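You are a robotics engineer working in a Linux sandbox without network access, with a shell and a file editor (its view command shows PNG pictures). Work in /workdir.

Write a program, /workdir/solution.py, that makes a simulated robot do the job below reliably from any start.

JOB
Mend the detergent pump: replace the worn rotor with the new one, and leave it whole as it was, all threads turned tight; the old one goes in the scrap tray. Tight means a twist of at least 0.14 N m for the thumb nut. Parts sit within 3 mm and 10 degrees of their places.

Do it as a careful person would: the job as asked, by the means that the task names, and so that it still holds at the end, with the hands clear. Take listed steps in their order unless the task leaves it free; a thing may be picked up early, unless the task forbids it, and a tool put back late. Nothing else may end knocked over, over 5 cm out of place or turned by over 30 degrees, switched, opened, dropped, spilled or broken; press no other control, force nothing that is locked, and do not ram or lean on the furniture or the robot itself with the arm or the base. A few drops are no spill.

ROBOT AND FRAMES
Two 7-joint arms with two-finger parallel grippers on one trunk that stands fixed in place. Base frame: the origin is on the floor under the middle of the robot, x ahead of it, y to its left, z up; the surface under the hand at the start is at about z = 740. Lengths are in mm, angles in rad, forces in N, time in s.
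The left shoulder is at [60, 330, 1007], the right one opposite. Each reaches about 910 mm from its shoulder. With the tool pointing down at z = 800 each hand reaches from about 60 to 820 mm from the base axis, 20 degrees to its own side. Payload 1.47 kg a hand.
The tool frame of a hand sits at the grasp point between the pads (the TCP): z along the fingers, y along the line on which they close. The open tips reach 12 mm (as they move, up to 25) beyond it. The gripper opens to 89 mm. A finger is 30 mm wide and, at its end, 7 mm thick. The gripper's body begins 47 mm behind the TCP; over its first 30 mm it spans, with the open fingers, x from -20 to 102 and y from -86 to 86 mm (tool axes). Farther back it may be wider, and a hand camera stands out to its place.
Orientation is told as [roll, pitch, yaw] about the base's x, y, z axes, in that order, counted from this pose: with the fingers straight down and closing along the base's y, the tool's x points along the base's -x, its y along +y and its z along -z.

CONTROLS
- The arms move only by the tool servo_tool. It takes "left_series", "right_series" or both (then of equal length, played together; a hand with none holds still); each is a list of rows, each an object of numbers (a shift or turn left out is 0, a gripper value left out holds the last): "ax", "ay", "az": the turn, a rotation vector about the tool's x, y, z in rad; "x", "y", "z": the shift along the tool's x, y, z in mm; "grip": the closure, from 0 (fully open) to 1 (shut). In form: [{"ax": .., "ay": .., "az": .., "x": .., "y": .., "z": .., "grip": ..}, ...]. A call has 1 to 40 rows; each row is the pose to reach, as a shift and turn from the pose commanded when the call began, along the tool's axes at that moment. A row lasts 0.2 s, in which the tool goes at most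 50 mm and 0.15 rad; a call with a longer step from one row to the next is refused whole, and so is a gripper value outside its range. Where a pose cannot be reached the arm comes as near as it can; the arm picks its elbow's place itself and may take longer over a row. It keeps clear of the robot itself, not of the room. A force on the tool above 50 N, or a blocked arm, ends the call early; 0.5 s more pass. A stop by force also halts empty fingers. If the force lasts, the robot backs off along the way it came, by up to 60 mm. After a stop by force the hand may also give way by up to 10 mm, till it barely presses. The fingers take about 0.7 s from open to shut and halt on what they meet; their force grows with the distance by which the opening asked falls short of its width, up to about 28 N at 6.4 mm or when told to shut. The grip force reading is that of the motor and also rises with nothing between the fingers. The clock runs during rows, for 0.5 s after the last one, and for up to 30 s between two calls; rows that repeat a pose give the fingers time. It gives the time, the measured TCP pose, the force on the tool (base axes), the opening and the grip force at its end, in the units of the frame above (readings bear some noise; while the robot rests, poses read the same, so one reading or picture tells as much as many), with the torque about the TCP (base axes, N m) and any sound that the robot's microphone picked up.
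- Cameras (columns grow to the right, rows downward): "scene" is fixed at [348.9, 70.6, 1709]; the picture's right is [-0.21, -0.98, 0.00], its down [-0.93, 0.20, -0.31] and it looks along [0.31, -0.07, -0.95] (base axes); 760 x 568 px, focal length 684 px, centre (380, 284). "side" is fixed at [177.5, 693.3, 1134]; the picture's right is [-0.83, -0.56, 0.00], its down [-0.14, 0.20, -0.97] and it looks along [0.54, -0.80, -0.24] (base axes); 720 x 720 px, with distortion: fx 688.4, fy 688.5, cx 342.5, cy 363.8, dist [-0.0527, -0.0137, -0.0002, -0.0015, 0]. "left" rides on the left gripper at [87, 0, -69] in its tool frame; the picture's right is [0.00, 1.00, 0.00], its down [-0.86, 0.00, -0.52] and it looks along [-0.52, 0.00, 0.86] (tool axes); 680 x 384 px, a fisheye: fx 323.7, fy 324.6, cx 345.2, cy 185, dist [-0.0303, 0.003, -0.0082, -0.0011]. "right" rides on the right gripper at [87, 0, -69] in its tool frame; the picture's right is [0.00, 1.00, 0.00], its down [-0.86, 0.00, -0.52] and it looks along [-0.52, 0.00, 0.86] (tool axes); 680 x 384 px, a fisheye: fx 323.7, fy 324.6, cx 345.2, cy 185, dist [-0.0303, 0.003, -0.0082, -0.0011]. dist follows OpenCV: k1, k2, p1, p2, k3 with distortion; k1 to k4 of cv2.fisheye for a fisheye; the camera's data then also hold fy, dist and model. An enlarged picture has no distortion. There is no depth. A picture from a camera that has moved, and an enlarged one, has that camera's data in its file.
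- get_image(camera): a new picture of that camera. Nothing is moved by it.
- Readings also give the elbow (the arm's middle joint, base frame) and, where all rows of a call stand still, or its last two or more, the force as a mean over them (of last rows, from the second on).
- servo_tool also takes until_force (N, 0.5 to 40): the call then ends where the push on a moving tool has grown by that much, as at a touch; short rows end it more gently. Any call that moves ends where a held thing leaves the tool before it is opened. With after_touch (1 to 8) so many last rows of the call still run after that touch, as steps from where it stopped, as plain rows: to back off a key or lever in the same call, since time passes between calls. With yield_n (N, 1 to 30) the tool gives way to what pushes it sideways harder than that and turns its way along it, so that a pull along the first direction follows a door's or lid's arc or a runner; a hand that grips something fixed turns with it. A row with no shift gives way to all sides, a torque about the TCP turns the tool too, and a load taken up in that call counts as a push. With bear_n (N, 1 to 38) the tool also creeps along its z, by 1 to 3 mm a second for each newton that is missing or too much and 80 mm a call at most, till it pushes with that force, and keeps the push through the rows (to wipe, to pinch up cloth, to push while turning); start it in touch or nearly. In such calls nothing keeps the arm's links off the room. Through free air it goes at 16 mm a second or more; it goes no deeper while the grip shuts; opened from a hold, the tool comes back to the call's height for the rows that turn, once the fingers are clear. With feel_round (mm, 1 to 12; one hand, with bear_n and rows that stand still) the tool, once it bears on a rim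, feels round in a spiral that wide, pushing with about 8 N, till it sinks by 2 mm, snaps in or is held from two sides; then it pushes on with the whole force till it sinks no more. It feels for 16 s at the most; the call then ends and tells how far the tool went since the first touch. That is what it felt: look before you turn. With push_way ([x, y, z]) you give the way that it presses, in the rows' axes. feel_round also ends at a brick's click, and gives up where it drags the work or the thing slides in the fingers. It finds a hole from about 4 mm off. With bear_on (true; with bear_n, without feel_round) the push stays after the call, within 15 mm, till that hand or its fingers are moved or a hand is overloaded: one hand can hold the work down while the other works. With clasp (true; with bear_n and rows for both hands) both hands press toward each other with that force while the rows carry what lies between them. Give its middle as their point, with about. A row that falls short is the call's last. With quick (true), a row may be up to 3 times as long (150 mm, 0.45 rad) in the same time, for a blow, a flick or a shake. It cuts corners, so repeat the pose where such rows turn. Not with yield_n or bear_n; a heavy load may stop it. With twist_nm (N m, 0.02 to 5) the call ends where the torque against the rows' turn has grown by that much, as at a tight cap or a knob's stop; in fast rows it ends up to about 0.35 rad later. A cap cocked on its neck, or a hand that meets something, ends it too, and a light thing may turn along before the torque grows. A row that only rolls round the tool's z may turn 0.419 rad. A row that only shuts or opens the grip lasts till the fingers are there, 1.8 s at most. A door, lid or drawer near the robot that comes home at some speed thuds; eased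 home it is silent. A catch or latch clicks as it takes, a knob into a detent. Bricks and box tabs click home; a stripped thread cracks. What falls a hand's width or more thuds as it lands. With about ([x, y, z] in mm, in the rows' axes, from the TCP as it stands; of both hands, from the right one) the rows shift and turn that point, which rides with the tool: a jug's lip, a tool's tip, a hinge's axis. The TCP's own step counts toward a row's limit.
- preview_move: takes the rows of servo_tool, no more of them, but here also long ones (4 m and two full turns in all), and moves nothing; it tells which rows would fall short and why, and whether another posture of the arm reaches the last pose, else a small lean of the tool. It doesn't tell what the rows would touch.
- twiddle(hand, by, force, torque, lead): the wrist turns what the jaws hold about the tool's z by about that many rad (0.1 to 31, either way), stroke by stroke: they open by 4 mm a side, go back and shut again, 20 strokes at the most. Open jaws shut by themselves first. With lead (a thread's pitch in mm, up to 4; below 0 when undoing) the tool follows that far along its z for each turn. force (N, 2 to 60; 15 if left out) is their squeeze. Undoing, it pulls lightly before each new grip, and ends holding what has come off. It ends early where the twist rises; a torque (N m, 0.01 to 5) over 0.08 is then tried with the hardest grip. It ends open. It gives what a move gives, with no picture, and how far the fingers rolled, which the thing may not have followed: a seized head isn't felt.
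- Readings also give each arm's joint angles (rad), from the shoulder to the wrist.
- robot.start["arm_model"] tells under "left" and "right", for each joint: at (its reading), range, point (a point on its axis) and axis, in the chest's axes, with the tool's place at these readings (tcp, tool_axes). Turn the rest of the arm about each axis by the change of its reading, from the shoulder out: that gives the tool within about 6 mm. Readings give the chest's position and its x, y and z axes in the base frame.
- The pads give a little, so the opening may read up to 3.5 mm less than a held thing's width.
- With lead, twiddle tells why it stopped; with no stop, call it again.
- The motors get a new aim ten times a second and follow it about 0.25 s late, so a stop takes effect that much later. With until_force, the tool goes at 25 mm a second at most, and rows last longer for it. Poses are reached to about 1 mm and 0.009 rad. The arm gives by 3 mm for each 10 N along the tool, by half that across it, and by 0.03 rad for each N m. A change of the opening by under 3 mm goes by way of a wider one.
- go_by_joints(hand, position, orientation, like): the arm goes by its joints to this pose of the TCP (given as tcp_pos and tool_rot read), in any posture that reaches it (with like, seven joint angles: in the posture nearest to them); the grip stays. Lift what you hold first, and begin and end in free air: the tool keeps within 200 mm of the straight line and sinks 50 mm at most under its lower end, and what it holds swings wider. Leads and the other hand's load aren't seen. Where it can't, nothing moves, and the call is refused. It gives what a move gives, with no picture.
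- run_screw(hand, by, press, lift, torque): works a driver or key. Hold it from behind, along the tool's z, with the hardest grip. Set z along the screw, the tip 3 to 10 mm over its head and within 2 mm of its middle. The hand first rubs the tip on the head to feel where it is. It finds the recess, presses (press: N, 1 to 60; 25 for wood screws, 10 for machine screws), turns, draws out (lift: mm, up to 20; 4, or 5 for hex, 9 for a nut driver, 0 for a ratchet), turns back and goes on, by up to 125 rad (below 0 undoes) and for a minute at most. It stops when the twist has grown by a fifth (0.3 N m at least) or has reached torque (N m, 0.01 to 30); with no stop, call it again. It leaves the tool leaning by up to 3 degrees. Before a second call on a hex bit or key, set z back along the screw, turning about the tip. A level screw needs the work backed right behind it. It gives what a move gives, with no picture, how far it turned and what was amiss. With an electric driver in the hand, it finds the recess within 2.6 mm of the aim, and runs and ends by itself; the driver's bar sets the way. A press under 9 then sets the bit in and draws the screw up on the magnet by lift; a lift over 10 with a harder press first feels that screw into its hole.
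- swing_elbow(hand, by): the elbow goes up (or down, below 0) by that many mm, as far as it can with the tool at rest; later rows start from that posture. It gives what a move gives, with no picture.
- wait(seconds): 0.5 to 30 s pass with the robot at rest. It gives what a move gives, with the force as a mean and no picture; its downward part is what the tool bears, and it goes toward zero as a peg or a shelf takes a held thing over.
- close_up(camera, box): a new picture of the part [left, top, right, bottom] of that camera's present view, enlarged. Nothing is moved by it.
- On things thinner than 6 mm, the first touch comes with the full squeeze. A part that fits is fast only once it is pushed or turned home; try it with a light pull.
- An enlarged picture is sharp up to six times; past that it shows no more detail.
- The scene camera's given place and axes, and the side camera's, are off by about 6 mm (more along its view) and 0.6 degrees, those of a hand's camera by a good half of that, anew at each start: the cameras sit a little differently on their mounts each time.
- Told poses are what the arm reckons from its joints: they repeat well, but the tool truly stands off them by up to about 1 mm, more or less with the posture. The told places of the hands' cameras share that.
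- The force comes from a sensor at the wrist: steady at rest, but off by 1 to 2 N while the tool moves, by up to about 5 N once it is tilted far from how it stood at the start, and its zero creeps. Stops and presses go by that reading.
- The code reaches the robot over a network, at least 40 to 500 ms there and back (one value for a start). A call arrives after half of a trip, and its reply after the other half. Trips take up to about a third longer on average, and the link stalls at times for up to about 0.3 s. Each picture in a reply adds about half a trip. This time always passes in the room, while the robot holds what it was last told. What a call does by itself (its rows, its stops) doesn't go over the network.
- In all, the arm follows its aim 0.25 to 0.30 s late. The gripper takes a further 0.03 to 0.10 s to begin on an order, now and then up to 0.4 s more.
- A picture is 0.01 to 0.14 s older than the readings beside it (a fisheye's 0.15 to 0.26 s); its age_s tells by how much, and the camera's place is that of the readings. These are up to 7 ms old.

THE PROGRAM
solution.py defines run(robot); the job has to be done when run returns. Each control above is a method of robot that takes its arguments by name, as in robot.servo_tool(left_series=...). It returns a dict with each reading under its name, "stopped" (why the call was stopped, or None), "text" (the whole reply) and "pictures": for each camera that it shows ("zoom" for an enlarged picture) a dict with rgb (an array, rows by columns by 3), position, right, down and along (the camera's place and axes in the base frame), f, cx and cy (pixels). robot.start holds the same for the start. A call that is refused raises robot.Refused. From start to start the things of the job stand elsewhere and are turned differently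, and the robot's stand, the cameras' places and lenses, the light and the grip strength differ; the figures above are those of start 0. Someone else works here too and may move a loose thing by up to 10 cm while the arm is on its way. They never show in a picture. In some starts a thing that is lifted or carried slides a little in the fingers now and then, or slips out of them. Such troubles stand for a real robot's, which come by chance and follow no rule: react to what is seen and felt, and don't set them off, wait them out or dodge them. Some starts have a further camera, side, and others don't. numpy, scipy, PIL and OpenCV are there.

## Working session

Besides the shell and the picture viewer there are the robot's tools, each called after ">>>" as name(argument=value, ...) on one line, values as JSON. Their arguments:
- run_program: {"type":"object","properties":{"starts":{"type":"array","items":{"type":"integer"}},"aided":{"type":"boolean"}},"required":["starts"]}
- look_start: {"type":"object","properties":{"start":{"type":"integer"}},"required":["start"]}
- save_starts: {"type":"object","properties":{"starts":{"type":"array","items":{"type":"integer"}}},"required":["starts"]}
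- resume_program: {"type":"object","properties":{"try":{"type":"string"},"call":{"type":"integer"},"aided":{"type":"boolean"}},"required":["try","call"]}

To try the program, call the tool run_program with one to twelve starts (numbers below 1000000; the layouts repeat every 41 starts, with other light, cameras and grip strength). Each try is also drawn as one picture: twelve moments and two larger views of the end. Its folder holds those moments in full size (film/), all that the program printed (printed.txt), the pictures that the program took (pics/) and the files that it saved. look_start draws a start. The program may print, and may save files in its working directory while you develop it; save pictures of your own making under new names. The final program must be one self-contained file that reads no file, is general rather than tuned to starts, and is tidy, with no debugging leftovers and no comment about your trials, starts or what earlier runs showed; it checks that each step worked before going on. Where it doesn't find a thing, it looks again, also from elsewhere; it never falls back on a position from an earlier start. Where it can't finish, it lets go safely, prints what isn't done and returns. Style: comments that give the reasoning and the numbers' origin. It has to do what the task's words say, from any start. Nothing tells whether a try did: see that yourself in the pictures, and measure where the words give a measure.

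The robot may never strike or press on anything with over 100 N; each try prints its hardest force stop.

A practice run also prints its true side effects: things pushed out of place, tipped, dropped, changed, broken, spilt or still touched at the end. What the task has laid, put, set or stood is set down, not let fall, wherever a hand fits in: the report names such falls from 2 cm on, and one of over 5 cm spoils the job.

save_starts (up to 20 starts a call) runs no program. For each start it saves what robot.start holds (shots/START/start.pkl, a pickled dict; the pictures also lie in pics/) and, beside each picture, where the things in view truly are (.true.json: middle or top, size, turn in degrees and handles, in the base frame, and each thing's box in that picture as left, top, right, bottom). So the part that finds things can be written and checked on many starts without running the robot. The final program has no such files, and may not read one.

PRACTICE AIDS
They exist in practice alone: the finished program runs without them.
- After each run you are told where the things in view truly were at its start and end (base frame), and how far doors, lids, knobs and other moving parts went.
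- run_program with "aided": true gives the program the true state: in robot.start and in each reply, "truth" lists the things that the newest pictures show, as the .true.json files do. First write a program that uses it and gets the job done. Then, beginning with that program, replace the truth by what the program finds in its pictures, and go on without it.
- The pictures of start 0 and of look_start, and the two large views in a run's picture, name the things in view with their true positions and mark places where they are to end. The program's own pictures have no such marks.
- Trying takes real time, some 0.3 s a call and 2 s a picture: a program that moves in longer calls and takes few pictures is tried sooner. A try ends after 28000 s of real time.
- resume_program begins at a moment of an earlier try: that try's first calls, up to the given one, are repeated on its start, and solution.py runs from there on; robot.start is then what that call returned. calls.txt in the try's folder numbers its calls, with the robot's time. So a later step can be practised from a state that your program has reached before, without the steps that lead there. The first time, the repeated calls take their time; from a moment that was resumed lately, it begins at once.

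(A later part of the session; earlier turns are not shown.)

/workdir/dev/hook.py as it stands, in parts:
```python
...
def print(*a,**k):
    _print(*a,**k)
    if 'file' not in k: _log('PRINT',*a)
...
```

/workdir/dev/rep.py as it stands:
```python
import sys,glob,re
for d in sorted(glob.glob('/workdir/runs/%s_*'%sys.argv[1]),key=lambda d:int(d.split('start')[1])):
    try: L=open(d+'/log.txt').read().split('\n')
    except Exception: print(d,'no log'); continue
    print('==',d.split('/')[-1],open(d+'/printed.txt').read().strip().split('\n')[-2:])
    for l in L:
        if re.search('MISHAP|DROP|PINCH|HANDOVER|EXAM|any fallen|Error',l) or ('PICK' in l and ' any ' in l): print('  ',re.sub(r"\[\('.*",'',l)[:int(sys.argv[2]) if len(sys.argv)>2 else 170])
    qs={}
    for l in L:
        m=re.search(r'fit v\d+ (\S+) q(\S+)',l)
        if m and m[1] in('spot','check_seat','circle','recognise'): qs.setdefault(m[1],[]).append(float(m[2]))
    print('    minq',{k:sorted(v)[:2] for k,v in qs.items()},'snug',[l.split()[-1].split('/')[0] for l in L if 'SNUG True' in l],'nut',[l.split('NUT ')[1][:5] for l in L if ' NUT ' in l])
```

>>> run_program(starts=[92,94,90,93,95,96,97,98,99,100], aided=true)

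```text
start 92: the program ran to its end; ended at 939 s after 404 calls; force stops 0; side effects: none; picture: runs/025_start92/film.png
truly, at the start (base frame, mm): new rotor middle [481.0, -71.0, 753.0], turned -6.0 degrees; pump cover middle [570.0, 160.0, 809.0], turned -90.0 degrees; thumb nut middle [570.0, 208.0, 810.0], turned -90.0 degrees; thumb nut middle [570.0, 112.0, 810.0], turned -90.0 degrees; worn rotor middle [570.0, 160.0, 799.0], turned -90.0 degrees; scrap tray top [614.0, -33.0, 744.0], turned -85.0 degrees; scrap tray middle [614.0, -33.0, 754.0], turned -85.0 degrees
truly, at the end (base frame, mm): new rotor middle [570.0, 160.0, 799.0], turned 90.0 degrees; pump cover middle [570.0, 159.0, 809.0], turned -90.0 degrees; thumb nut middle [570.0, 208.0, 810.0], turned 167.0 degrees; thumb nut middle [570.0, 112.0, 810.0], turned 167.0 degrees; worn rotor middle [615.0, -33.0, 756.0], turned -122.0 degrees; scrap tray top [614.0, -33.0, 744.0], turned -85.0 degrees
the thumb nut slipped out of the fingers; trying again
the cover slipped out of the fingers; trying again
the new rotor slipped out of the fingers; trying again
the thumb nut is not where it was; trying again
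The pump is mended.
t 939.0 views 47

start 94: the program ran to its end; ended at 343 s after 159 calls; force stops 0; side effects: none; picture: runs/025_start94/film.png
truly, at the start (base frame, mm): new rotor middle [696.0, 316.0, 753.0], turned 73.0 degrees; pump cover middle [570.0, 260.0, 809.0], turned -90.0 degrees; thumb nut middle [570.0, 308.0, 810.0], turned -90.0 degrees; thumb nut middle [570.0, 212.0, 810.0], turned -90.0 degrees; worn rotor middle [570.0, 260.0, 799.0], turned -90.0 degrees; scrap tray top [607.0, 8.0, 744.0], turned 23.0 degrees; scrap tray middle [607.0, 8.0, 754.0], turned 23.0 degrees
truly, at the end (base frame, mm): new rotor middle [696.0, 316.0, 753.0], turned 73.0 degrees; pump cover middle [570.0, 260.0, 809.0], turned -90.0 degrees; thumb nut middle [455.0, 308.0, 748.0], turned -123.0 degrees; thumb nut middle [426.0, 195.0, 748.0], turned -127.0 degrees; worn rotor middle [570.0, 260.0, 799.0], turned -90.0 degrees; scrap tray top [607.0, 8.0, 744.0], turned 23.0 degrees; scrap tray middle [607.0, 8.0, 754.0], turned 23.0 degrees
the thumb nut slipped out of the fingers; trying again
the right arm was stopped: stopped in row 9 (right hand): the arm was blocked (forearm on something outside); the commanded pose is now the measured one; trying again
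the right arm was stopped: stopped in row 3 (right hand): the arm was blocked (forearm on something outside); the commanded pose is now the measured one; trying again
the right arm was stopped: stopped in row 2 (right hand): the arm was blocked (forearm on something outside); the commanded pose is now the measured one; trying again
the right arm was stopped: stopped in row 3 (right hand): the arm was blocked; the commanded pose is now the measured one; trying again
the right arm was stopped: stopped in row 3 (right hand): the arm was blocked (forearm on something outside); the commanded pose is now the measured one; trying again
the right arm was stopped: stopped in row 3 (right hand): the arm was blocked; the commanded pose is now the measured one; trying again
the right arm was stopped: stopped in row 3 (right hand): the arm was blocked; the commanded pose is now the measured one; trying again
Stopped, as too many tries failed. Not done: take off the cover; put the worn rotor in the scrap tray; fit the new rotor; fit the cover; fit and tighten the first nut; fit and tighten the second nut; draw the hands back.
the right arm was stopped: stopped in row 3 (right hand): the arm was blocked; the commanded pose is now the measured one; trying again
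the right arm was stopped: stopped in row 3 (right hand): the arm was blocked; the commanded pose is now the measured one; trying again
the right arm was stopped: stopped in row 3 (right hand): the arm was blocked; the commanded pose is now the measured one; trying again
the right arm was stopped: stopped in row 3 (right hand): the arm was blocked; the commanded pose is now the measured one; trying again
the right arm was stopped: stopped in row 3 (right hand): the arm was blocked; the commanded pose is now the measured one; trying again
the right arm was stopped: stopped in row 3 (right hand): the arm was blocked; the commanded pose is now the measured one; trying again
the right arm was stopped: stopped in row 2 (right hand): the arm was blocked; the commanded pose is now the measured one; trying again
The hands could not be cleared, as too many tries failed.
t 343.2 views 11

start 90: the program ran to its end; ended at 853 s after 427 calls; force stops 0; side effects: none; picture: runs/025_start90/film.png
truly, at the start (base frame, mm): new rotor middle [600.0, 312.0, 753.0], turned 112.0 degrees; pump cover middle [570.0, 160.0, 809.0], turned -90.0 degrees; thumb nut middle [570.0, 208.0, 810.0], turned -90.0 degrees; thumb nut middle [570.0, 112.0, 810.0], turned -90.0 degrees; worn rotor middle [570.0, 160.0, 799.0], turned -90.0 degrees; scrap tray top [575.0, -118.0, 744.0], turned -89.0 degrees; scrap tray middle [575.0, -118.0, 754.0], turned -89.0 degrees; leaflet middle [785.0, 148.0, 873.0], turned -81.0 degrees
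truly, at the end (base frame, mm): new rotor middle [570.0, 160.0, 799.0], turned 90.0 degrees; pump cover middle [570.0, 159.0, 809.0], turned -90.0 degrees; thumb nut middle [570.0, 208.0, 810.0], turned 92.0 degrees; thumb nut middle [570.0, 112.0, 810.0], turned -54.0 degrees; worn rotor middle [576.0, -117.0, 756.0], turned -131.0 degrees; scrap tray top [575.0, -118.0, 744.0], turned -89.0 degrees
the cover slipped out of the fingers; trying again
the new rotor slipped out of the fingers; trying again
the thumb nut is not where it was; trying again
the thumb nut slipped out of the fingers; trying again
The pump is mended.
t 853.3 views 51

start 93: the program ran to its end; ended at 1123 s after 467 calls; force stops 0; side effects: none; picture: runs/025_start93/film.png
truly, at the start (base frame, mm): new rotor middle [685.0, 80.0, 753.0], turned -19.0 degrees; pump cover middle [670.0, 210.0, 809.0], turned -90.0 degrees; thumb nut middle [670.0, 258.0, 810.0], turned -90.0 degrees; thumb nut middle [670.0, 162.0, 810.0], turned -90.0 degrees; worn rotor middle [670.0, 210.0, 799.0], turned -90.0 degrees; scrap tray top [667.0, -48.0, 744.0], turned 14.0 degrees
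truly, at the end (base frame, mm): new rotor middle [670.0, 210.0, 799.0], turned -90.0 degrees; pump cover middle [670.0, 210.0, 809.0], turned -90.0 degrees; thumb nut middle [670.0, 258.0, 810.0], turned 49.0 degrees; thumb nut middle [670.0, 162.0, 810.0], turned 52.0 degrees; worn rotor middle [658.0, -42.0, 756.0], turned -77.0 degrees; scrap tray top [667.0, -48.0, 744.0], turned 14.0 degrees
the thumb nut slipped out of the fingers; trying again
the cover slipped out of the fingers; trying again
the worn rotor slipped out of the fingers; trying again
the thumb nut is not where it was; trying again
The pump is mended.
t 1122.8 views 53

start 95: the program ran to its end; ended at 829 s after 379 calls; force stops 0; side effects: none; picture: runs/025_start95/film.png
truly, at the start (base frame, mm): new rotor middle [495.0, 135.0, 753.0], turned -27.0 degrees; pump cover middle [620.0, 210.0, 809.0], turned -90.0 degrees; thumb nut middle [620.0, 258.0, 810.0], turned -90.0 degrees; thumb nut middle [620.0, 162.0, 810.0], turned -90.0 degrees; worn rotor middle [620.0, 210.0, 799.0], turned -90.0 degrees; scrap tray top [559.0, 2.0, 744.0], turned -53.0 degrees; scrap tray middle [559.0, 2.0, 754.0], turned -53.0 degrees
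truly, at the end (base frame, mm): new rotor middle [620.0, 210.0, 799.0], turned -90.0 degrees; pump cover middle [619.0, 210.0, 809.0], turned -90.0 degrees; thumb nut middle [620.0, 258.0, 810.0], turned 75.0 degrees; thumb nut middle [620.0, 162.0, 810.0], turned -131.0 degrees; worn rotor middle [558.0, 2.0, 756.0], turned -169.0 degrees; scrap tray top [559.0, 2.0, 744.0], turned -53.0 degrees
the thumb nut slipped out of the fingers; trying again
the cover slipped out of the fingers; trying again
the left arm was stopped: the arm fell short; trying again
the cover is not where it was; trying again
The pump is mended.
t 829.2 views 49

start 96: the program ran to its end; ended at 2427 s after 979 calls; force stops 0; side effects: dp nut1 on the floor; picture: runs/025_start96/film.png
truly, at the start (base frame, mm): new rotor middle [557.0, -117.0, 753.0], turned -15.0 degrees; pump cover middle [620.0, 60.0, 809.0], turned -90.0 degrees; thumb nut middle [620.0, 108.0, 810.0], turned -90.0 degrees; thumb nut middle [620.0, 12.0, 810.0], turned -90.0 degrees; worn rotor middle [620.0, 60.0, 799.0], turned -90.0 degrees; scrap tray top [682.0, -187.0, 744.0], turned 95.0 degrees; scrap tray middle [682.0, -187.0, 754.0], turned 95.0 degrees
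truly, at the end (base frame, mm): new rotor middle [557.0, -117.0, 753.0], turned -15.0 degrees; pump cover middle [620.0, 60.0, 809.0], turned -90.0 degrees; thumb nut middle [520.0, 148.0, 748.0], turned 112.0 degrees; thumb nut middle [286.0, -156.0, 10.0], turned -47.0 degrees; worn rotor middle [620.0, 60.0, 799.0], turned -90.0 degrees; scrap tray top [682.0, -187.0, 744.0], turned 95.0 degrees
the thumb nut slipped out of the fingers; trying again
the thumb nut was not found; trying again
the thumb nut was not found; trying again
the thumb nut was not found; trying again
the thumb nut was not found; trying again
the thumb nut was not found; trying again
the thumb nut was not found; trying again
Stopped, as too many tries failed. Not done: take off the second nut; take off the cover; put the worn rotor in the scrap tray; fit the new rotor; fit the cover; fit and tighten the first nut; fit and tighten the second nut; draw the hands back.
t 2427.3 views 90

start 97: the program ran to its end; ended at 4269 s after 1617 calls; force stops 0; side effects: none; picture: runs/025_start97/film.png
truly, at the start (base frame, mm): new rotor middle [744.0, -174.0, 753.0], turned -10.0 degrees; pump cover middle [670.0, 110.0, 809.0], turned -90.0 degrees; thumb nut middle [670.0, 158.0, 810.0], turned -90.0 degrees; thumb nut middle [670.0, 62.0, 810.0], turned -90.0 degrees; worn rotor middle [670.0, 110.0, 799.0], turned -90.0 degrees; scrap tray top [789.0, 31.0, 744.0], turned 80.0 degrees
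truly, at the end (base frame, mm): new rotor middle [670.0, 110.0, 799.0], turned -90.0 degrees; pump cover middle [670.0, 110.0, 809.0], turned -90.0 degrees; thumb nut middle [670.0, 62.0, 810.0], turned 127.0 degrees; thumb nut middle [670.0, 158.0, 810.0], turned 10.0 degrees; worn rotor middle [784.0, 32.0, 756.0], turned -23.0 degrees; scrap tray top [789.0, 31.0, 744.0], turned 80.0 degrees
the new rotor slipped out of the fingers; trying again
the new rotor doesn't stay upright; trying again
the new rotor doesn't stay upright; trying again
the new rotor doesn't stay upright; trying again
the new rotor doesn't stay upright; trying again
the new rotor doesn't stay upright; trying again
the cover slipped out of the fingers; trying again
the cover is not where it was; trying again
the cover is not where it was; trying again
the thumb nut slipped out of the fingers; trying again
the thumb nut is not where it was; trying again
The pump is mended.
t 4268.7 views 177

start 98: the program ran to its end; ended at 658 s after 346 calls; force stops 0; side effects: none; picture: runs/025_start98/film.png
truly, at the start (base frame, mm): new rotor middle [666.0, -43.0, 753.0], turned -102.0 degrees; pump cover middle [620.0, 160.0, 809.0], turned -90.0 degrees; thumb nut middle [620.0, 208.0, 810.0], turned -90.0 degrees; thumb nut middle [620.0, 112.0, 810.0], turned -90.0 degrees; worn rotor middle [620.0, 160.0, 799.0], turned -90.0 degrees; scrap tray top [518.0, -18.0, 744.0], turned -44.0 degrees; scrap tray middle [518.0, -18.0, 754.0], turned -44.0 degrees
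truly, at the end (base frame, mm): new rotor middle [620.0, 160.0, 799.0], turned -90.0 degrees; pump cover middle [620.0, 161.0, 809.0], turned -90.0 degrees; thumb nut middle [620.0, 208.0, 810.0], turned 177.0 degrees; thumb nut middle [620.0, 112.0, 810.0], turned -147.0 degrees; worn rotor middle [517.0, -18.0, 756.0], turned -173.0 degrees; scrap tray top [518.0, -18.0, 744.0], turned -44.0 degrees
the thumb nut slipped out of the fingers; trying again
the left arm was stopped: the arm fell short; trying again
the worn rotor slipped out of the fingers; trying again
The pump is mended.
t 658.4 views 44

start 99: the program ran to its end; ended at 952 s after 487 calls; force stops 0; side effects: none; picture: runs/025_start99/film.png
truly, at the start (base frame, mm): new rotor middle [570.0, 352.0, 753.0], turned -44.0 degrees; pump cover middle [570.0, 210.0, 809.0], turned -90.0 degrees; thumb nut middle [570.0, 258.0, 810.0], turned -90.0 degrees; thumb nut middle [570.0, 162.0, 810.0], turned -90.0 degrees; worn rotor middle [570.0, 210.0, 799.0], turned -90.0 degrees; scrap tray top [681.0, 3.0, 744.0], turned -53.0 degrees; scrap tray middle [681.0, 3.0, 754.0], turned -53.0 degrees; leaflet middle [790.0, 376.0, 873.0], turned -94.0 degrees
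truly, at the end (base frame, mm): new rotor middle [570.0, 210.0, 799.0], turned -90.0 degrees; pump cover middle [571.0, 210.0, 809.0], turned -90.0 degrees; thumb nut middle [570.0, 258.0, 810.0], turned -95.0 degrees; thumb nut middle [570.0, 162.0, 810.0], turned -92.0 degrees; worn rotor middle [681.0, 3.0, 756.0], turned -72.0 degrees; scrap tray top [681.0, 3.0, 744.0], turned -53.0 degrees
the cover slipped out of the fingers; trying again
the worn rotor slipped out of the fingers; trying again
the thumb nut is not where it was; trying again
the thumb nut slipped out of the fingers; trying again
The pump is mended.
t 951.9 views 60

start 100: the program ran to its end; ended at 730 s after 362 calls; force stops 0; side effects: none; picture: runs/025_start100/film.png
truly, at the start (base frame, mm): new rotor middle [472.0, 192.0, 753.0], turned -70.0 degrees; pump cover middle [570.0, 160.0, 809.0], turned -90.0 degrees; thumb nut middle [570.0, 208.0, 810.0], turned -90.0 degrees; thumb nut middle [570.0, 112.0, 810.0], turned -90.0 degrees; worn rotor middle [570.0, 160.0, 799.0], turned -90.0 degrees; scrap tray top [582.0, -159.0, 744.0], turned -136.0 degrees; scrap tray middle [582.0, -159.0, 754.0], turned -136.0 degrees
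truly, at the end (base frame, mm): new rotor middle [570.0, 160.0, 799.0], turned -90.0 degrees; pump cover middle [571.0, 160.0, 809.0], turned -90.0 degrees; thumb nut middle [570.0, 208.0, 810.0], turned 93.0 degrees; thumb nut middle [570.0, 112.0, 810.0], turned 51.0 degrees; worn rotor middle [572.0, -151.0, 756.0], turned -179.0 degrees; scrap tray top [582.0, -159.0, 744.0], turned -136.0 degrees
the thumb nut slipped out of the fingers; trying again
the cover slipped out of the fingers; trying again
the worn rotor slipped out of the fingers; trying again
The pump is mended.
t 729.5 views 44
```

```bash
cd /workdir; awk '/DROP/{f=1} f{print; n++} n>62{exit}' runs/025_start94/log.txt | grep -v ' fit ' | tail -42 | cut -c1-250
```

```text
 275.4 c123    . r 4  [303.6, 168.6, 794.2] j [ 0.59  0.81  0.81  1.63 -0.84  1.26 -0.49] w 45.1 F [-0.5, 0.9, 0.0] M [-0.11, -0.05, -0.01]  
 278.5 c124    . r 11 {'until_force': 5} [304.1, 168.6, 769.4] j [ 0.59  0.86  0.8   1.64 -0.88  1.23 -0.46] w 45.1 F [0.4, 0.4, -0.1] M [-0.05, 0.06, -0.02]  
 280.0 c125    . r 1  [304.1, 168.7, 769.3] j [ 0.59  0.86  0.8   1.64 -0.88  1.23 -0.46] w 20.4 F [0.3, 0.6, 0.1] M [-0.08, 0.04, -0.02]  
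 281.2 c126    . r 2 {'until_force': 14} [304.2, 168.4, 773.4] j [ 0.58  0.85  0.81  1.64 -0.88  1.24 -0.47] w 20.4 F [0.4, 0.4, 0.0] M [-0.05, 0.04, -0.02]  
 285.2 c127    . r 16  [432.9, 181.9, 785.2] j [-0.28  1.62  1.3   1.67 -0.46  0.69 -1.45] w 20.4 F [0.7, -0.9, -0.2] M [0.07, 0.05, 0.02]  
 286.8 c128    . r 4  [432.3, 182.0, 770.8] j [-0.27  1.64  1.28  1.65 -0.46  0.68 -1.47] w 20.4 F [0.7, -1.0, -0.2] M [0.09, 0.04, 0.02]  
 289.6 c129    . r 14 {'until_force': 3} [432.8, 182.1, 763.7] j [-0.27  1.66  1.28  1.64 -0.46  0.68 -1.49] w 20.4 F [0.8, -0.7, 0.4] M [0.1, 0.06, 0.01] stopped in row 10 (right hand): the force on the tool changed by as much as was asked; the comm
 290.8 c130    . r 1  [432.8, 182.1, 763.7] j [-0.27  1.66  1.28  1.64 -0.46  0.68 -1.49] w 32.6 F [0.7, -1.0, -0.3] M [0.11, 0.06, 0.01]  
 292.4 c131    . r 4  [446.0, 159.9, 775.8] j [-0.33  1.64  1.29  1.66 -0.45  0.73 -1.49] w 32.6 F [0.7, -0.8, -0.2] M [0.07, 0.05, 0.02]  
 292.4 c131 STEP take_off ['cover']
 295.9 c132    . r 22  [404.6, -42.1, 846.5] j [-0.94  1.04  1.4   2.29 -0.37  0.77 -1.23] w 32.6 F [0.2, -1.0, -0.2] M [0.12, 0.02, -0.03] stopped in row 9 (right hand): the arm was blocked (forearm on something outside); the commanded pose is now t
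 295.9 c132 MISHAP the right arm was stopped: stopped in row 9 (right hand): the arm was blocked (forearm on something outside); the commanded pose is now the measured one [('new rotor', [696.0, 316.0, 753.0], 73.0, 0), ('pump cover', [570.0, 260.0, 
 295.9 c132 PRINT the right arm was stopped: stopped in row 9 (right hand): the arm was blocked (forearm on something outside); the commanded pose is now the measured one; trying again
 297.1 c133    . r 1  [404.6, -42.1, 846.6] j [-0.94  1.04  1.4   2.29 -0.38  0.77 -1.23] w 41.4 F [0.3, -1.1, -0.2] M [0.14, 0.03, -0.02]  stops so far: 1
 298.6 c134    . r 4  [404.9, -42.3, 869.2] j [-0.97  1.03  1.46  2.28 -0.35  0.82 -1.21] w 41.4 F [0.4, -1.0, -0.4] M [0.15, 0.05, -0.02]  stops so far: 1
 299.9 c135    . r 16  [403.5, -48.0, 873.3] j [-1.    1.01  1.48  2.29 -0.34  0.82 -1.2 ] w 41.4 F [0.4, -0.9, -0.3] M [0.12, 0.05, -0.01] stopped in row 3 (right hand): the arm was blocked (forearm on something outside); the commanded pose is now t
 299.9 c135 MISHAP the right arm was stopped: stopped in row 3 (right hand): the arm was blocked (forearm on something outside); the commanded pose is now the measured one [('new rotor', [696.0, 316.0, 753.0], 73.0, 0), ('pump cover', [570.0, 260.0, 
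 299.9 c135 PRINT the right arm was stopped: stopped in row 3 (right hand): the arm was blocked (forearm on something outside); the commanded pose is now the measured one; trying again
 301.6 c136    . r 4  [403.3, -47.5, 877.7] j [-1.    1.01  1.49  2.29 -0.34  0.83 -1.2 ] w 41.4 F [0.6, -0.9, -0.1] M [0.1, 0.05, 0.0]  the right forearm leant on something, up to 7 N stops so far: 2
 303.7 c137    . r 16  [399.7, -47.6, 882.3] j [-1.01  0.93  1.49  2.3  -0.24  0.82 -1.26] w 41.4 F [0.1, -1.0, 0.0] M [0.11, 0.0, -0.05] stopped in row 2 (right hand): the arm was blocked (forearm on something outside); the commanded pose is now the
 303.7 c137 MISHAP the right arm was stopped: stopped in row 2 (right hand): the arm was blocked (forearm on something outside); the commanded pose is now the measured one [('new rotor', [696.0, 316.0, 753.0], 73.0, 0), ('pump cover', [570.0, 260.0, 
 303.7 c137 PRINT the right arm was stopped: stopped in row 2 (right hand): the arm was blocked (forearm on something outside); the commanded pose is now the measured one; trying again
 305.2 c138    . r 4  [399.4, -47.6, 887.9] j [-1.02  0.92  1.51  2.3  -0.23  0.83 -1.25] w 41.4 F [0.3, -1.2, -0.1] M [0.14, 0.03, -0.04]  stops so far: 3
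 307.4 c139    . r 16  [392.9, -62.3, 894.7] j [-1.09  0.81  1.56  2.34 -0.12  0.84 -1.31] w 41.4 F [0.4, -0.9, -0.3] M [0.12, 0.04, 0.0] stopped in row 3 (right hand): the arm was blocked; the commanded pose is now the measured one the right forearm
 307.4 c139 MISHAP the right arm was stopped: stopped in row 3 (right hand): the arm was blocked; the commanded pose is now the measured one [('new rotor', [696.0, 316.0, 753.0], 73.0, 0), ('pump cover', [570.0, 260.0, 809.0], -90.0, 0), ('thumb nut'
 307.4 c139 PRINT the right arm was stopped: stopped in row 3 (right hand): the arm was blocked; the commanded pose is now the measured one; trying again
 309.0 c140    . r 4  [392.6, -62.3, 899.4] j [-1.1   0.8   1.57  2.34 -0.12  0.85 -1.31] w 41.4 F [0.5, -0.7, -0.1] M [0.09, 0.06, 0.02]  stops so far: 4
 310.5 c141    . r 15  [387.7, -83.1, 906.1] j [-1.21  0.78  1.64  2.37 -0.12  0.88 -1.28] w 41.4 F [0.5, -0.7, -0.1] M [0.09, 0.05, 0.01] stopped in row 3 (right hand): the arm was blocked (forearm on something outside); the commanded pose is now th
 310.5 c141 MISHAP the right arm was stopped: stopped in row 3 (right hand): the arm was blocked (forearm on something outside); the commanded pose is now the measured one [('new rotor', [696.0, 316.0, 753.0], 73.0, 0), ('pump cover', [570.0, 260.0, 
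 310.5 c141 PRINT the right arm was stopped: stopped in row 3 (right hand): the arm was blocked (forearm on something outside); the commanded pose is now the measured one; trying again
 312.1 c142    . r 4  [388.0, -82.5, 911.4] j [-1.22  0.78  1.66  2.37 -0.12  0.9  -1.27] w 41.4 F [0.4, -0.8, -0.3] M [0.11, 0.04, -0.01]  the right forearm leant on something, up to 15 N stops so far: 5
 314.1 c143    . r 15  [383.8, -83.8, 914.4] j [-1.24  0.73  1.69  2.38 -0.07  0.9  -1.31] w 41.4 F [0.1, -0.8, -0.2] M [0.11, 0.01, -0.03] stopped in row 3 (right hand): the arm was blocked; the commanded pose is now the measured one the right forea
 314.1 c143 MISHAP the right arm was stopped: stopped in row 3 (right hand): the arm was blocked; the commanded pose is now the measured one [('new rotor', [696.0, 316.0, 753.0], 73.0, 0), ('pump cover', [570.0, 260.0, 809.0], -90.0, 0), ('thumb nut'
 314.1 c143 PRINT the right arm was stopped: stopped in row 3 (right hand): the arm was blocked; the commanded pose is now the measured one; trying again
 315.7 c144    . r 4  [383.7, -83.8, 919.8] j [-1.25  0.73  1.7   2.37 -0.07  0.92 -1.3 ] w 41.4 F [0.7, -1.0, -0.2] M [0.13, 0.08, 0.02]  hardest press of base, trunk or arm so far: 37 N stops so far: 6
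 317.9 c145    . r 15  [380.5, -97.8, 922.9] j [-1.34  0.67  1.76  2.39 -0.02  0.94 -1.32] w 41.4 F [0.3, -0.8, -0.2] M [0.11, 0.04, -0.01] stopped in row 3 (right hand): the arm was blocked; the commanded pose is now the measured one the right forea
 317.9 c145 MISHAP the right arm was stopped: stopped in row 3 (right hand): the arm was blocked; the commanded pose is now the measured one [('new rotor', [696.0, 316.0, 753.0], 73.0, 0), ('pump cover', [570.0, 260.0, 809.0], -90.0, 0), ('thumb nut'
 317.9 c145 PRINT the right arm was stopped: stopped in row 3 (right hand): the arm was blocked; the commanded pose is now the measured one; trying again
 317.9 c145 STEP free_hands []
 319.5 c146    . r 4  [380.0, -98.0, 928.4] j [-1.35  0.68  1.78  2.38 -0.02  0.96 -1.31] w 41.4 F [0.3, -0.9, -0.2] M [0.13, 0.03, -0.02]  hardest press of base, trunk or arm so far: 37 N stops so far: 7
 319.5 c146 STEP withdraw []
 321.7 c147    . r 14  [374.9, -119.3, 932.7] j [-1.5   0.63  1.88  2.42  0.01  0.99 -1.31] w 41.4 F [0.3, -0.8, -0.4] M [0.12, 0.05, -0.01] stopped in row 3 (right hand): the arm was blocked; the commanded pose is now the measured one the right fore
```

```bash
cd /workdir && python dev/rep.py 025 190 | cut -c1-200 | awk '/start9[5-8]/{f=1} /start99/{f=0} f' | head -130
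```

```text
== 025_start95 ['The pump is mended.', 't 829.2 views 49']
    129.5 c58 DROP at row 7 of 10
    133.5 c60 MISHAP the thumb nut slipped out of the fingers 
    186.1 c87 EXAM e010 thumb nut [698.11 201.28 739.4 ] False False
    207.0 c95 EXAM e011 thumb nut [649.3  103.88 739.4 ] False False
    238.5 c114 EXAM e013 thumb nut [620.17 264.02 739.4 ] [601.1 265.1 801.9] y10.0 t0.5 | T [601.0, 265.0] z802.0 y-68.0 t0
    238.5 c114 PICK left thumb nut any fallen [601.1 265.1 801.9] y10.0 t0.5 (array([598.46, 274.8 , 831.1 ,   5.08,   0.  ,   0.  ]), 45.2, 'slant 0.01')
    383.9 c170 DROP at row 5 of 8
    387.5 c172 MISHAP the cover slipped out of the fingers 
    422.0 c191 EXAM e018 cover [492.26 211.2  739.4 ] [532.7 198.4 749.3] y98.1 t14.4 | T [536.0, 199.0] z740.0 y-82.0 t15
    422.0 c191 PICK left cover any fallen [532.7 198.4 749.3] y98.1 t14.4 (array([537.81, 199.14, 780.68,   3.55,  -0.01,   0.1 ]), 54, 'slant 0.15')
    481.2 c208 DROP at row 4 of 7
    485.1 c210 MISHAP the left arm was stopped: the arm fell short 
    554.0 c250 MISHAP the cover is not where it was 
    minq {'circle': [0.74, 0.76], 'recognise': [0.15, 0.89], 'spot': [0.12, 0.72], 'check_seat': [0.7, 0.94]} snug ['0.26', '0.37'] nut ['61.92', '62.13', '68.80', '62.17', '68.46', '62.73']
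== 025_start96 ['Stopped, as too many tries failed. Not done: take off the second nut; take off the cover; put the worn rotor in the scrap tray; fit the new rotor; fit the cover; fit and tighten the f
    207.9 c99 DROP at row 2 of 5
    210.3 c101 MISHAP the thumb nut slipped out of the fingers 
    230.6 c120 EXAM e011 thumb nut [636.5  -0.4 739.7] False False
    302.4 c144 EXAM e014 thumb nut [615.4   50.43 739.7 ] False False
    337.4 c160 EXAM e016 thumb nut [693.51  30.   739.7 ] False False
    413.1 c187 EXAM e019 thumb nut [633.3 107.3 739.7] False False
    501.9 c220 EXAM e022 thumb nut [723.6   78.53 739.7 ] False False
    550.1 c245 EXAM e024 thumb nut [714.47 -30.89 739.7 ] False False
    612.4 c269 EXAM e027 thumb nut [ 668.65 -254.37  739.7 ] False False
    666.8 c280 MISHAP the thumb nut was not found 
    724.2 c308 EXAM e030 thumb nut [627.71  62.58 739.7 ] False False
    754.7 c324 EXAM e032 thumb nut [683.04  82.82 739.7 ] False False
    808.6 c346 EXAM e034 thumb nut [689.97  26.77 739.7 ] False False
    900.9 c383 EXAM e037 thumb nut [ 671.37 -253.93  739.7 ] False False
    965.9 c409 EXAM e039 thumb nut [713.27 -30.27 739.7 ] False False
   1001.0 c414 MISHAP the thumb nut was not found 
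   1056.3 c442 EXAM e042 thumb nut [628.33  61.75 739.7 ] False False
   1088.0 c458 EXAM e044 thumb nut [682.62  82.83 739.7 ] False False
   1139.4 c480 EXAM e046 thumb nut [691.27  25.48 739.7 ] False False
   1231.7 c517 EXAM e049 thumb nut [ 669.67 -254.29  739.7 ] False False
   1295.2 c543 EXAM e051 thumb nut [716.96 -28.81 739.7 ] False False
   1330.3 c548 MISHAP the thumb nut was not found 
   1385.1 c576 EXAM e054 thumb nut [627.86  62.47 739.7 ] False False
   1415.3 c592 EXAM e056 thumb nut [684.   82.1 739.7] False False
   1467.9 c614 EXAM e058 thumb nut [691.13  25.3  739.7 ] False False
   1563.1 c651 EXAM e061 thumb nut [ 670.19 -254.08  739.7 ] False False
   1635.4 c677 EXAM e063 thumb nut [714.54 -30.23 739.7 ] False False
   1695.9 c701 EXAM e066 thumb nut [ 617.68 -153.11  739.7 ] False False
   1727.6 c706 MISHAP the thumb nut was not found 
   1783.1 c734 EXAM e069 thumb nut [627.81  62.52 739.7 ] False False
   1815.7 c750 EXAM e071 thumb nut [684.23  81.51 739.7 ] False False
   1870.9 c773 EXAM e073 thumb nut [691.33  24.84 739.7 ] False False
   1971.2 c811 EXAM e076 thumb nut [ 672.21 -254.1   739.7 ] False False
   2038.0 c837 EXAM e078 thumb nut [714.62 -30.09 739.7 ] False False
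   2073.9 c842 MISHAP the thumb nut was not found 
   2129.9 c870 EXAM e081 thumb nut [628.05  62.05 739.7 ] False False
   2162.9 c886 EXAM e083 thumb nut [684.68  81.62 739.7 ] False False
   2217.8 c908 EXAM e085 thumb nut [689.85  26.56 739.7 ] False False
   2319.4 c945 EXAM e088 thumb nut [ 673.68 -254.89  739.7 ] False False
   2383.8 c971 EXAM e090 thumb nut [714.3  -30.17 739.7 ] False False
   2420.8 c976 MISHAP the thumb nut was not found 
    minq {'circle': [0.81, 0.81], 'recognise': [0.88, 0.92]} snug [] nut ['61.88', '62.97']
== 025_start97 ['The pump is mended.', 't 4268.7 views 177']
    312.0 c136 PICK right new rotor any  [ 743.7 -178.3  739.5] y169.9 t0.0 (array([ 743.69, -178.32,  778.6 ,    2.75,   -0.  ,   -0.  ]), 40, 'slant 0.00')
    368.9 c165 DROP at row 10 of 13
    374.4 c167 MISHAP the new rotor slipped out of the fingers 
    401.9 c186 EXAM e027 new rotor [665.89 121.26 739.5 ] [657.5 101.8 812.5] y38.9 t175.1 | T [659.0, 103.0] z785.0 y39.0 t175
    442.6 c189 PINCH new rotor left 46.8 [657.5 101.8 812.5] y38.9 t175.1
    491.4 c215 EXAM e029 new rotor [587.47  -9.92 739.5 ] [585.6 -11.8 765.9] y170.9 t179.7 | T [586.0, -12.0] z740.0 y-9.0 t180
    491.4 c215 PICK right new rotor any fallen [585.6 -11.8 765.9] y170.9 t179.7 (array([589.54, -12.49, 768.52,   2.44,   0.03,   0.2 ]), 40, 'slant 2.94')
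    570.7 c245 EXAM e032 new rotor [616.71 -28.82 739.5 ] [616.2 -23.6 765.9] y142.9 t179.8 | T [616.0, -24.0] z740.0 y-37.0 t180
    600.3 c247 PICK left new rotor any fallen [616.2 -23.6 765.9] y142.9 t179.8 (array([619.51, -26.01, 768.52,   3.06,   0.12,   0.16]), 40, 'slant 2.94')
    661.3 c278 EXAM e035 new rotor [615.97  -3.83 739.5 ] [616.9  -1.  765.8] y34.0 t179.8 | T [617.0, -1.0] z740.0 y34.0 t180
    690.9 c280 PICK left new rotor any fallen [616.9  -1.  765.8] y34.0 t179.8 (array([613.45,  -3.35, 768.52,   1.14,   0.11,  -0.17]), 40, 'slant 2.94')
    760.2 c313 EXAM e038 new rotor [614.99  -1.52 739.5 ] [615.5   0.7 765.7] y35.0 t179.4 | T [616.0, 1.0] z740.0 y-145.0 t180
    790.5 c315 PICK left new rotor any fallen [615.5   0.7 765.7] y35.0 t179.4 (array([612.12,  -1.82, 768.52,   1.15,   0.11,  -0.16]), 40, 'slant 2.93')
    859.7 c348 EXAM e041 new rotor [616.94  -2.97 739.5 ] [618.   -0.6 765.6] y32.8 t179.6 | T [618.0, -1.0] z740.0 y32.0 t180
    889.1 c350 PICK left new rotor any fallen [618.   -0.6 765.6] y32.8 t179.6 (array([614.51,  -2.86, 768.52,   1.11,   0.11,  -0.17]), 40, 'slant 2.94')
    923.5 c363 MISHAP the new rotor doesn't stay upright 
    961.8 c385 EXAM e044 new rotor [617.1   -4.14 739.5 ] [617.5  -1.3 765.5] y31.7 t179.9 | T [618.0, -1.0] z740.0 y-148.0 t180
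    991.0 c387 PICK left new rotor any fallen [617.5  -1.3 765.5] y31.7 t179.9 (array([614.05,  -3.49, 768.52,   1.09,   0.1 ,  -0.17]), 40, 'slant 2.94')
   1060.5 c420 EXAM e047 new rotor [616.27  -2.18 739.5 ] [617.7   0.4 765.8] y41.7 t179.8 | T [618.0, 0.0] z740.0 y42.0 t180
   1089.3 c422 PICK left new rotor any fallen [617.7   0.4 765.8] y41.7 t179.8 (array([614.62,  -2.36, 768.52,   1.27,   0.13,  -0.15]), 40, 'slant 2.94')
   1158.0 c455 EXAM e050 new rotor [615.75  -3.75 739.5 ] [616.6  -0.7 765.9] y34.5 t179.7 | T [616.0, -1.0] z740.0 y-145.0 t180
   1186.6 c457 PICK left new rotor any fallen [616.6  -0.7 765.9] y34.5 t179.7 (array([613.23,  -3.12, 768.52,   1.14,   0.11,  -0.16]), 40, 'slant 2.94')
   1255.8 c490 EXAM e053 new rotor [614.79  -2.33 739.5 ] [615.7   0.5 765.9] y32.6 t179.8 | T [616.0, 0.0] z740.0 y33.0 t180
   1283.8 c492 PICK left new rotor any fallen [615.7   0.5 765.9] y32.6 t179.8 (array([612.3 ,  -1.68, 768.52,   1.11,   0.11,  -0.17]), 40, 'slant 2.94')
   1353.3 c525 EXAM e056 new rotor [615.8  -2.7 739.5] [616.9  -0.2 766. ] y32.8 t179.8 | T [617.0, 0.0] z740.0 y-147.0 t180
   1381.3 c527 PICK left new rotor any fallen [616.9  -0.2 766. ] y32.8 t179.8 (array([613.52,  -2.48, 768.52,   1.11,   0.11,  -0.17]), 40, 'slant 2.94')
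   1451.0 c560 EXAM e059 new rotor [615.3   -3.97 739.5 ] [616.1  -1.4 765.9] y34.6 t179.7 | T [616.0, -1.0] z740.0 y34.0 t180
   1479.2 c562 PICK left new rotor any fallen [616.1  -1.4 765.9] y34.6 t179.7 (array([612.69,  -3.78, 768.52,   1.15,   0.11,  -0.16]), 40, 'slant 2.94')
   1512.7 c575 MISHAP the new rotor doesn't stay upright 
   1543.5 c595 EXAM e062 new rotor [630.44   3.21 739.5 ] [636.9   5.5 763.8] y38.6 t134.9 | T [629.0, 3.0] z728.0 y-141.0 t136
   1580.6 c599 PINCH new rotor left 37.5 [636.9   5.5 763.8] y38.6 t134.9
   1627.8 c625 EXAM e064 new rotor [609.5   -8.89 739.5 ] [609.4 -11.8 763.9] y21.5 t134.8 | T [600.0, -12.0] z728.0 y-158.0 t136
   1667.8 c630 PINCH new rotor left 38.8 [609.4 -11.8 763.9] y21.5 t134.8
   1714.8 c656 EXAM e066 new rotor [608.53 -12.09 739.5 ] [607.8 -14.6 763.6] y7.5 t135.0 | T [599.0, -13.0] z728.0 y-172.0 t136
   1752.3 c660 PINCH new rotor right 38.8 [607.8 -14.6 763.6] y7.5 t135.0
   1800.6 c685 EXAM e068 new rotor [600.44 -13.93 739.5 ] [609.3 -11.2 763.5] y20.6 t135.0 | T [600.0, -11.0] z728.0 y-158.0 t136
   1841.4 c690 PINCH new rotor left 38.8 [609.3 -11.2 763.5] y20.6 t135.0
   1888.5 c716 EXAM e070 new rotor [609.74 -11.54 739.5 ] [609.  -14.6 763.5] y8.1 t134.8 | T [600.0, -13.0] z728.0 y-172.0 t136
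   1924.2 c719 PINCH new rotor right 38.8 [609.  -14.6 763.5] y8.1 t134.8
   1969.9 c744 EXAM e072 new rotor [600.1  -14.63 739.5 ] [609.1 -11.8 763.6] y21.0 t134.9 | T [600.0, -12.0] z728.0 y-158.0 t136
   2012.5 c749 PINCH new rotor left 38.8 [609.1 -11.8 763.6] y21.0 t134.9
   2026.6 c755 MISHAP the new rotor doesn't stay upright 
   2061.2 c776 EXAM e074 new rotor [608.95 -12.84 739.5 ] [608.4 -14.8 763.6] y7.6 t134.8 | T [600.0, -13.0] z728.0 y-172.0 t136
   2094.9 c779 PINCH new rotor right 38.8 [608.4 -14.8 763.6] y7.6 t134.8
   2140.2 c804 EXAM e076 new rotor [600.63 -14.31 739.5 ] [609.1 -11.8 763.7] y20.8 t134.9 | T [600.0, -12.0] z728.0 y-158.0 t136
   2181.1 c809 PINCH new rotor left 38.8 [609.1 -11.8 763.7] y20.8 t134.9
   2228.2 c835 EXAM e078 new rotor [609.18 -11.38 739.5 ] [609.  -13.9 763.5] y7.6 t135.0 | T [600.0, -12.0] z728.0 y-172.0 t136
   2261.0 c838 PINCH new rotor right 38.8 [609.  -13.9 763.5] y7.6 t135.0
   2306.3 c863 EXAM e080 new rotor [600.05 -14.49 739.5 ] [608.8 -11.7 763.6] y21.5 t135.0 | T [600.0, -12.0] z728.0 y-158.0 t136
   2345.9 c868 PINCH new rotor left 38.8 [608.8 -11.7 763.6] y21.5 t135.0
   2393.1 c894 EXAM e082 new rotor [610.05 -13.21 739.5 ] [609.5 -15.  763.9] y7.4 t135.2 | T [601.0, -13.0] z728.0 y-172.0 t136
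   2428.9 c897 PINCH new rotor right 39.1 [609.5 -15.  763.9] y7.4 t135.2
   2474.4 c922 EXAM e084 new rotor [601.06 -14.25 739.5 ] [609.4 -11.6 763.7] y20.0 t134.8 | T [600.0, -12.0] z728.0 y-159.0 t136
   2515.7 c927 PINCH new rotor left 38.8 [609.4 -11.6 763.7] y20.0 t134.8
   2529.6 c933 MISHAP the new rotor doesn't stay upright 
   2564.2 c954 EXAM e086 new rotor [609.2 -11.6 739.5] [608.8 -14.2 763.8] y7.7 t134.9 | T [600.0, -12.0] z728.0 y-172.0 t136
   2599.6 c957 PINCH new rotor right 38.8 [608.8 -14.2 763.8] y7.7 t134.9
   2644.9 c982 EXAM e088 new rotor [600.88 -14.63 739.5 ] [609.3 -11.9 763.4] y21.3 t135.1 | T [600.0, -12.0] z728.0 y-158.0 t136
   2687.2 c987 PINCH new rotor left 38.8 [609.3 -11.9 763.4] y21.3 t135.1
   2734.9 c1013 EXAM e090 new rotor [608.95 -11.58 739.5 ] [608.4 -14.3 763.7] y7.0 t134.9 | T [600.0, -12.0] z728.0 y-172.0 t136
   2768.7 c1016 PINCH new rotor right 38.8 [608.4 -14.3 763.7] y7.0 t134.9
   2814.5 c1041 EXAM e092 new rotor [600.96 -14.75 739.5 ] [609.2 -12.  763.9] y21.7 t135.0 | T [600.0, -12.0] z728.0 y-157.0 t136
   2859.8 c1046 PINCH new rotor left 38.8 [609.2 -12.  763.9] y21.7 t135.0
   2907.4 c1072 EXAM e094 new rotor [609.85 -11.8  739.5 ] [609.3 -14.5 764. ] y6.8 t134.9 | T [600.0, -13.0] z728.0 y-172.0 t136
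   2942.2 c1075 PINCH new rotor right 38.8 [609.3 -14.5 764. ] y6.8 t134.9
   2987.9 c1100 EXAM e096 new rotor [601.01 -14.3  739.5 ] [609.6 -11.7 763.5] y20.9 t134.8 | T [601.0, -12.0] z728.0 y-158.0 t136
   3028.1 c1105 PINCH new rotor left 30.4 [609.6 -11.7 763.5] y20.9 t134.8
   3041.3 c1111 MISHAP the new rotor doesn't stay upright 
   3075.6 c1132 EXAM e098 new rotor [608.57 -42.1  739.5 ] [616.8 -51.5 747.8] y35.5 t88.2 | T [609.0, -41.0] z740.0 y-144.0 t89
   3075.6 c1132 PICK right new rotor any fallen [616.8 -51.5 747.8] y35.5 t88.2 (array([598.99, -26.54, 767.64,   4.82,  -0.08,  -0.06]), 40, 'slant 1.44')
   3166.2 c1164 DROP at row 10 of 13
```

View /workdir/runs/025_start94/film.png

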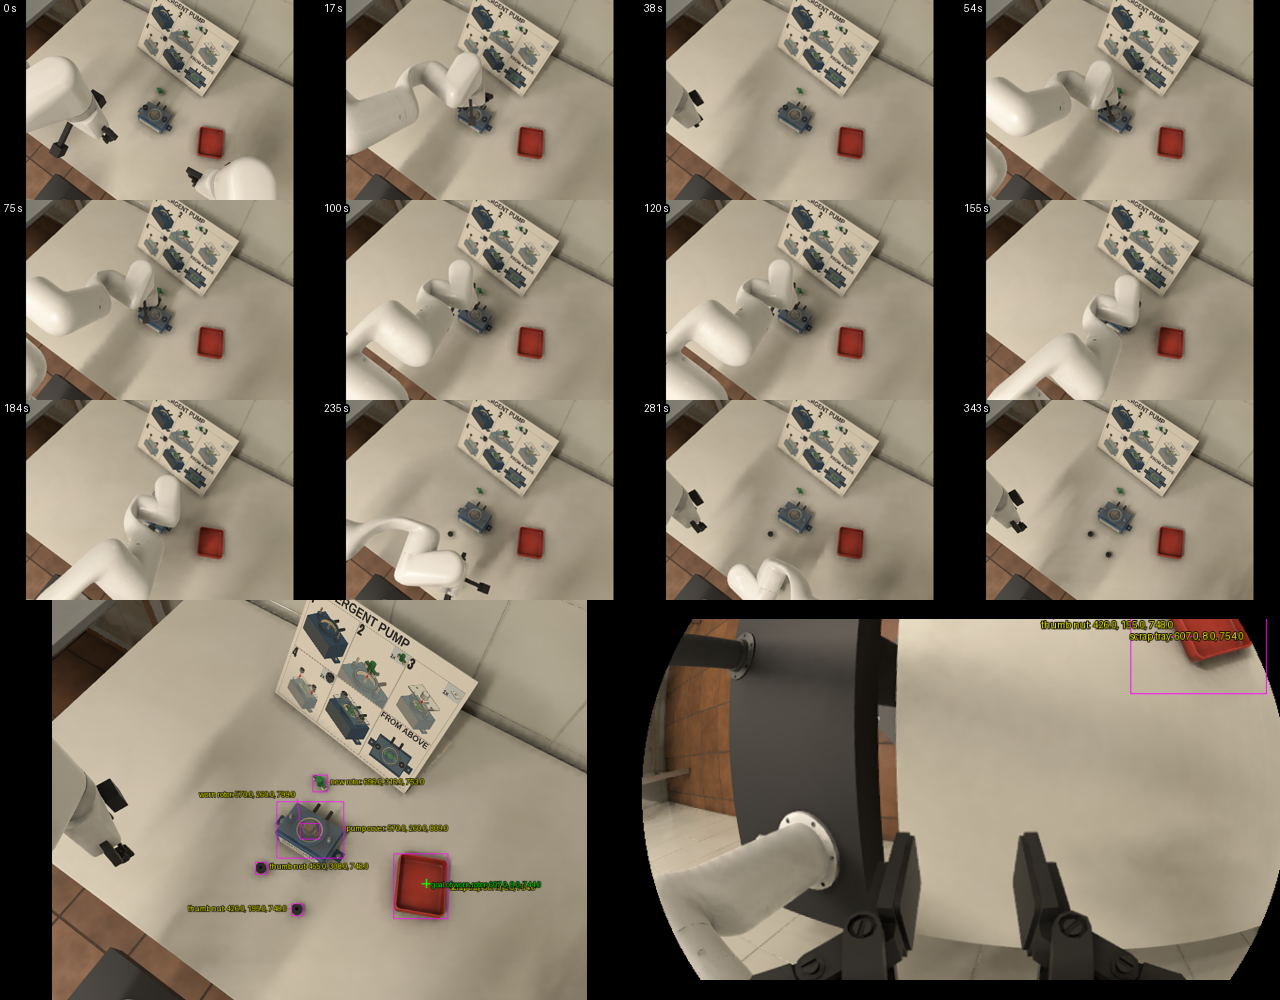

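```bash
cd /workdir && grep -m1 MISHAP runs/025_start96/log.txt | cut -c1-600; awk '/STEP take_off/{c++} c==2{print; n++} n>26{exit}' runs/025_start96/log.txt | tail -8 | cut -c1-220; grep -n 'EXAM\|PICK\|GO' runs/025_start94/log.txt | cut -c1-220;  sed -n '/EXAM e011/,+4p' runs/025_start94/log.txt | cut -c1-200
```

```text
 210.3 c101 MISHAP the thumb nut slipped out of the fingers [('new rotor', [557.0, -117.0, 753.0], -15.0, 0), ('pump cover', [620.0, 60.0, 809.0], -90.0, 0), ('thumb nut', [520.0, 148.0, 748.0], 112.0, 0), ('thumb nut', [198.0, -203.0, 78.0], -25.0, 141), ('worn rotor', [620.0, 60.0, 799.0], -90.0, 0), ('scrap tray', [682.0, -187.0, 754.0], 95.0, 0)]
 166.3 c80    . l 14  [619.6, 12.4, 833.0] j [ 1.04  0.89 -0.78  1.36  0.65  1.15  2.8 ] w 22.0 F [0.1, 0.9, 2.7] M [0.04, 0.01, 0.02]  
 170.1 c81    . l 15  [619.7, 11.9, 832.0] j [ 0.37  0.74  0.21  1.38 -0.16  1.04 -2.38] w 30.1 F [-0.6, 0.2, -0.2] M [-0.04, -0.07, -0.01]  
 170.9 c82    . l 1  [619.5, 11.8, 833.1] j [ 0.37  0.74  0.2   1.38 -0.16  1.04 -2.38] w 30.1 F [-0.3, 0.1, -0.1] M [0.0, -0.05, -0.01]  
 172.1 c83    . l 1  [619.5, 12.1, 833.1] j [ 0.37  0.74  0.2   1.38 -0.16  1.04 -2.38] w 21.6 F [-0.7, 0.5, 0.1] M [0.04, -0.02, -0.01]  
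 175.5 c84    . l 14  [619.4, 12.4, 833.9] j [ 1.04  0.89 -0.78  1.36  0.64  1.15  2.8 ] w 21.6 F [0.4, 0.5, 2.1] M [0.02, 0.02, -0.02]  
 179.6 c85    . l 15  [619.7, 11.7, 832.9] j [ 0.36  0.74  0.22  1.38 -0.17  1.03 -2.38] w 29.5 F [-0.1, -0.4, -0.2] M [0.04, -0.01, 0.0]  
 180.4 c86    . l 1  [619.8, 12.1, 832.9] j [ 0.37  0.74  0.21  1.38 -0.17  1.03 -2.38] w 29.5 F [0.0, -0.2, 0.0] M [0.03, 0.0, 0.0]  
 181.4 c87    . l 1  [619.7, 12.2, 833.4] j [ 0.36  0.74  0.21  1.39 -0.17  1.03 -2.38] w 20.9 F [-0.6, 0.3, -0.2] M [-0.05, -0.06, -0.02]  
4:   5.5 c2 GO left [-0.471, -0.609, -0.04, 2.519, -0.028, 1.23, -2.318]
6:  10.8 c4 GO right [-0.473, -0.613, -0.045, 2.519, -0.024, 1.232, -2.321]
22:  38.5 c20 GO left [-0.525, -0.611, 0.003, 2.519, 0.0, 1.232, 2.239]
126: 248.4 c119 EXAM e011 thumb nut [313.52 159.32 739.6 ] [316.1 150.7 750.8] y35.0 t90.3 | T [311.0, 157.0] z736.0 y-145.0 t90
129: 268.5 c121 GO left [-0.531, -0.607, 0.007, 2.515, 0.002, 1.234, 2.244]
130: 268.5 c121 PICK right thumb nut any fallen [316.1 150.7 750.8] y35.0 t90.3 (array([303.7 , 168.44, 769.2 ,   4.21,  -0.25,  -0.17]), 45.2, 'slant 1.28')
 248.4 c119 EXAM e011 thumb nut [313.52 159.32 739.6 ] [316.1 150.7 750.8] y35.0 t90.3 | T [311.0, 157.0] z736.0 y-145.0 t90
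 248.4 c119 HUNT thumb nut [316.1 150.7 750.8] y35.0 t90.3 | T [311.0, 157.0] z736.0 y-145.0 t90
 266.4 c120    . l 13  [319.9, 480.0, 990.1] j [ 0.47 -0.89 -0.74  2.48 -0.56  1.43  2.8 ] w 69.9 F [-0.3, -0.3, 0.9] M [0.03, -0.04, -0.01]  
 268.5 c121 GO left [-0.531, -0.607, 0.007, 2.515, 0.002, 1.234, 2.244]
 268.5 c121 PICK right thumb nut any fallen [316.1 150.7 750.8] y35.0 t90.3 (array([303.7 , 168.44, 769.2 ,   4.21,  -0.25,  -0.17]), 45.2, 'slant 1.28')
```

```bash
cd /workdir && grep -l "leant\|blocked" runs/*/log.txt; ls runs/025_start94/pics | tail -5; ls runs/025_start94/film; python - <<'E'
import cv2,glob,numpy as np
fs=sorted(glob.glob('/workdir/runs/025_start94/pics/*'))
fs=[f for f in fs if f.endswith('.png') and ('left' in f or 'right' in f or 'scene' in f or 'side' in f)]
print(fs[-8:])
a=cv2.imread('/workdir/start0/pics/000_side.png'); b=cv2.imread('/workdir/start0/pics/000_scene.png')
cv2.imwrite('/workdir/out/a.png',np.hstack([a,cv2.copyMakeBorder(b,0,720-568,0,0,0)]))
E
```

```text
runs/025_start94/log.txt
144_zoom.png
146_zoom.json
146_zoom.png
149_zoom.json
149_zoom.png
00_0s.png
01_17s.png
02_38s.png
03_54s.png
04_75s.png
05_100s.png
06_120s.png
07_155s.png
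08_184s.png
09_235s.png
10_281s.png
11_343s.png
['/workdir/runs/025_start94/pics/007_scene.png', '/workdir/runs/025_start94/pics/027_scene.png', '/workdir/runs/025_start94/pics/029_scene.png', '/workdir/runs/025_start94/pics/131_left.png', '/workdir/runs/025_start94/pics/133_left.png', '/workdir/runs/025_start94/pics/135_left.png', '/workdir/runs/025_start94/pics/138_left.png', '/workdir/runs/025_start94/pics/140_left.png']
```

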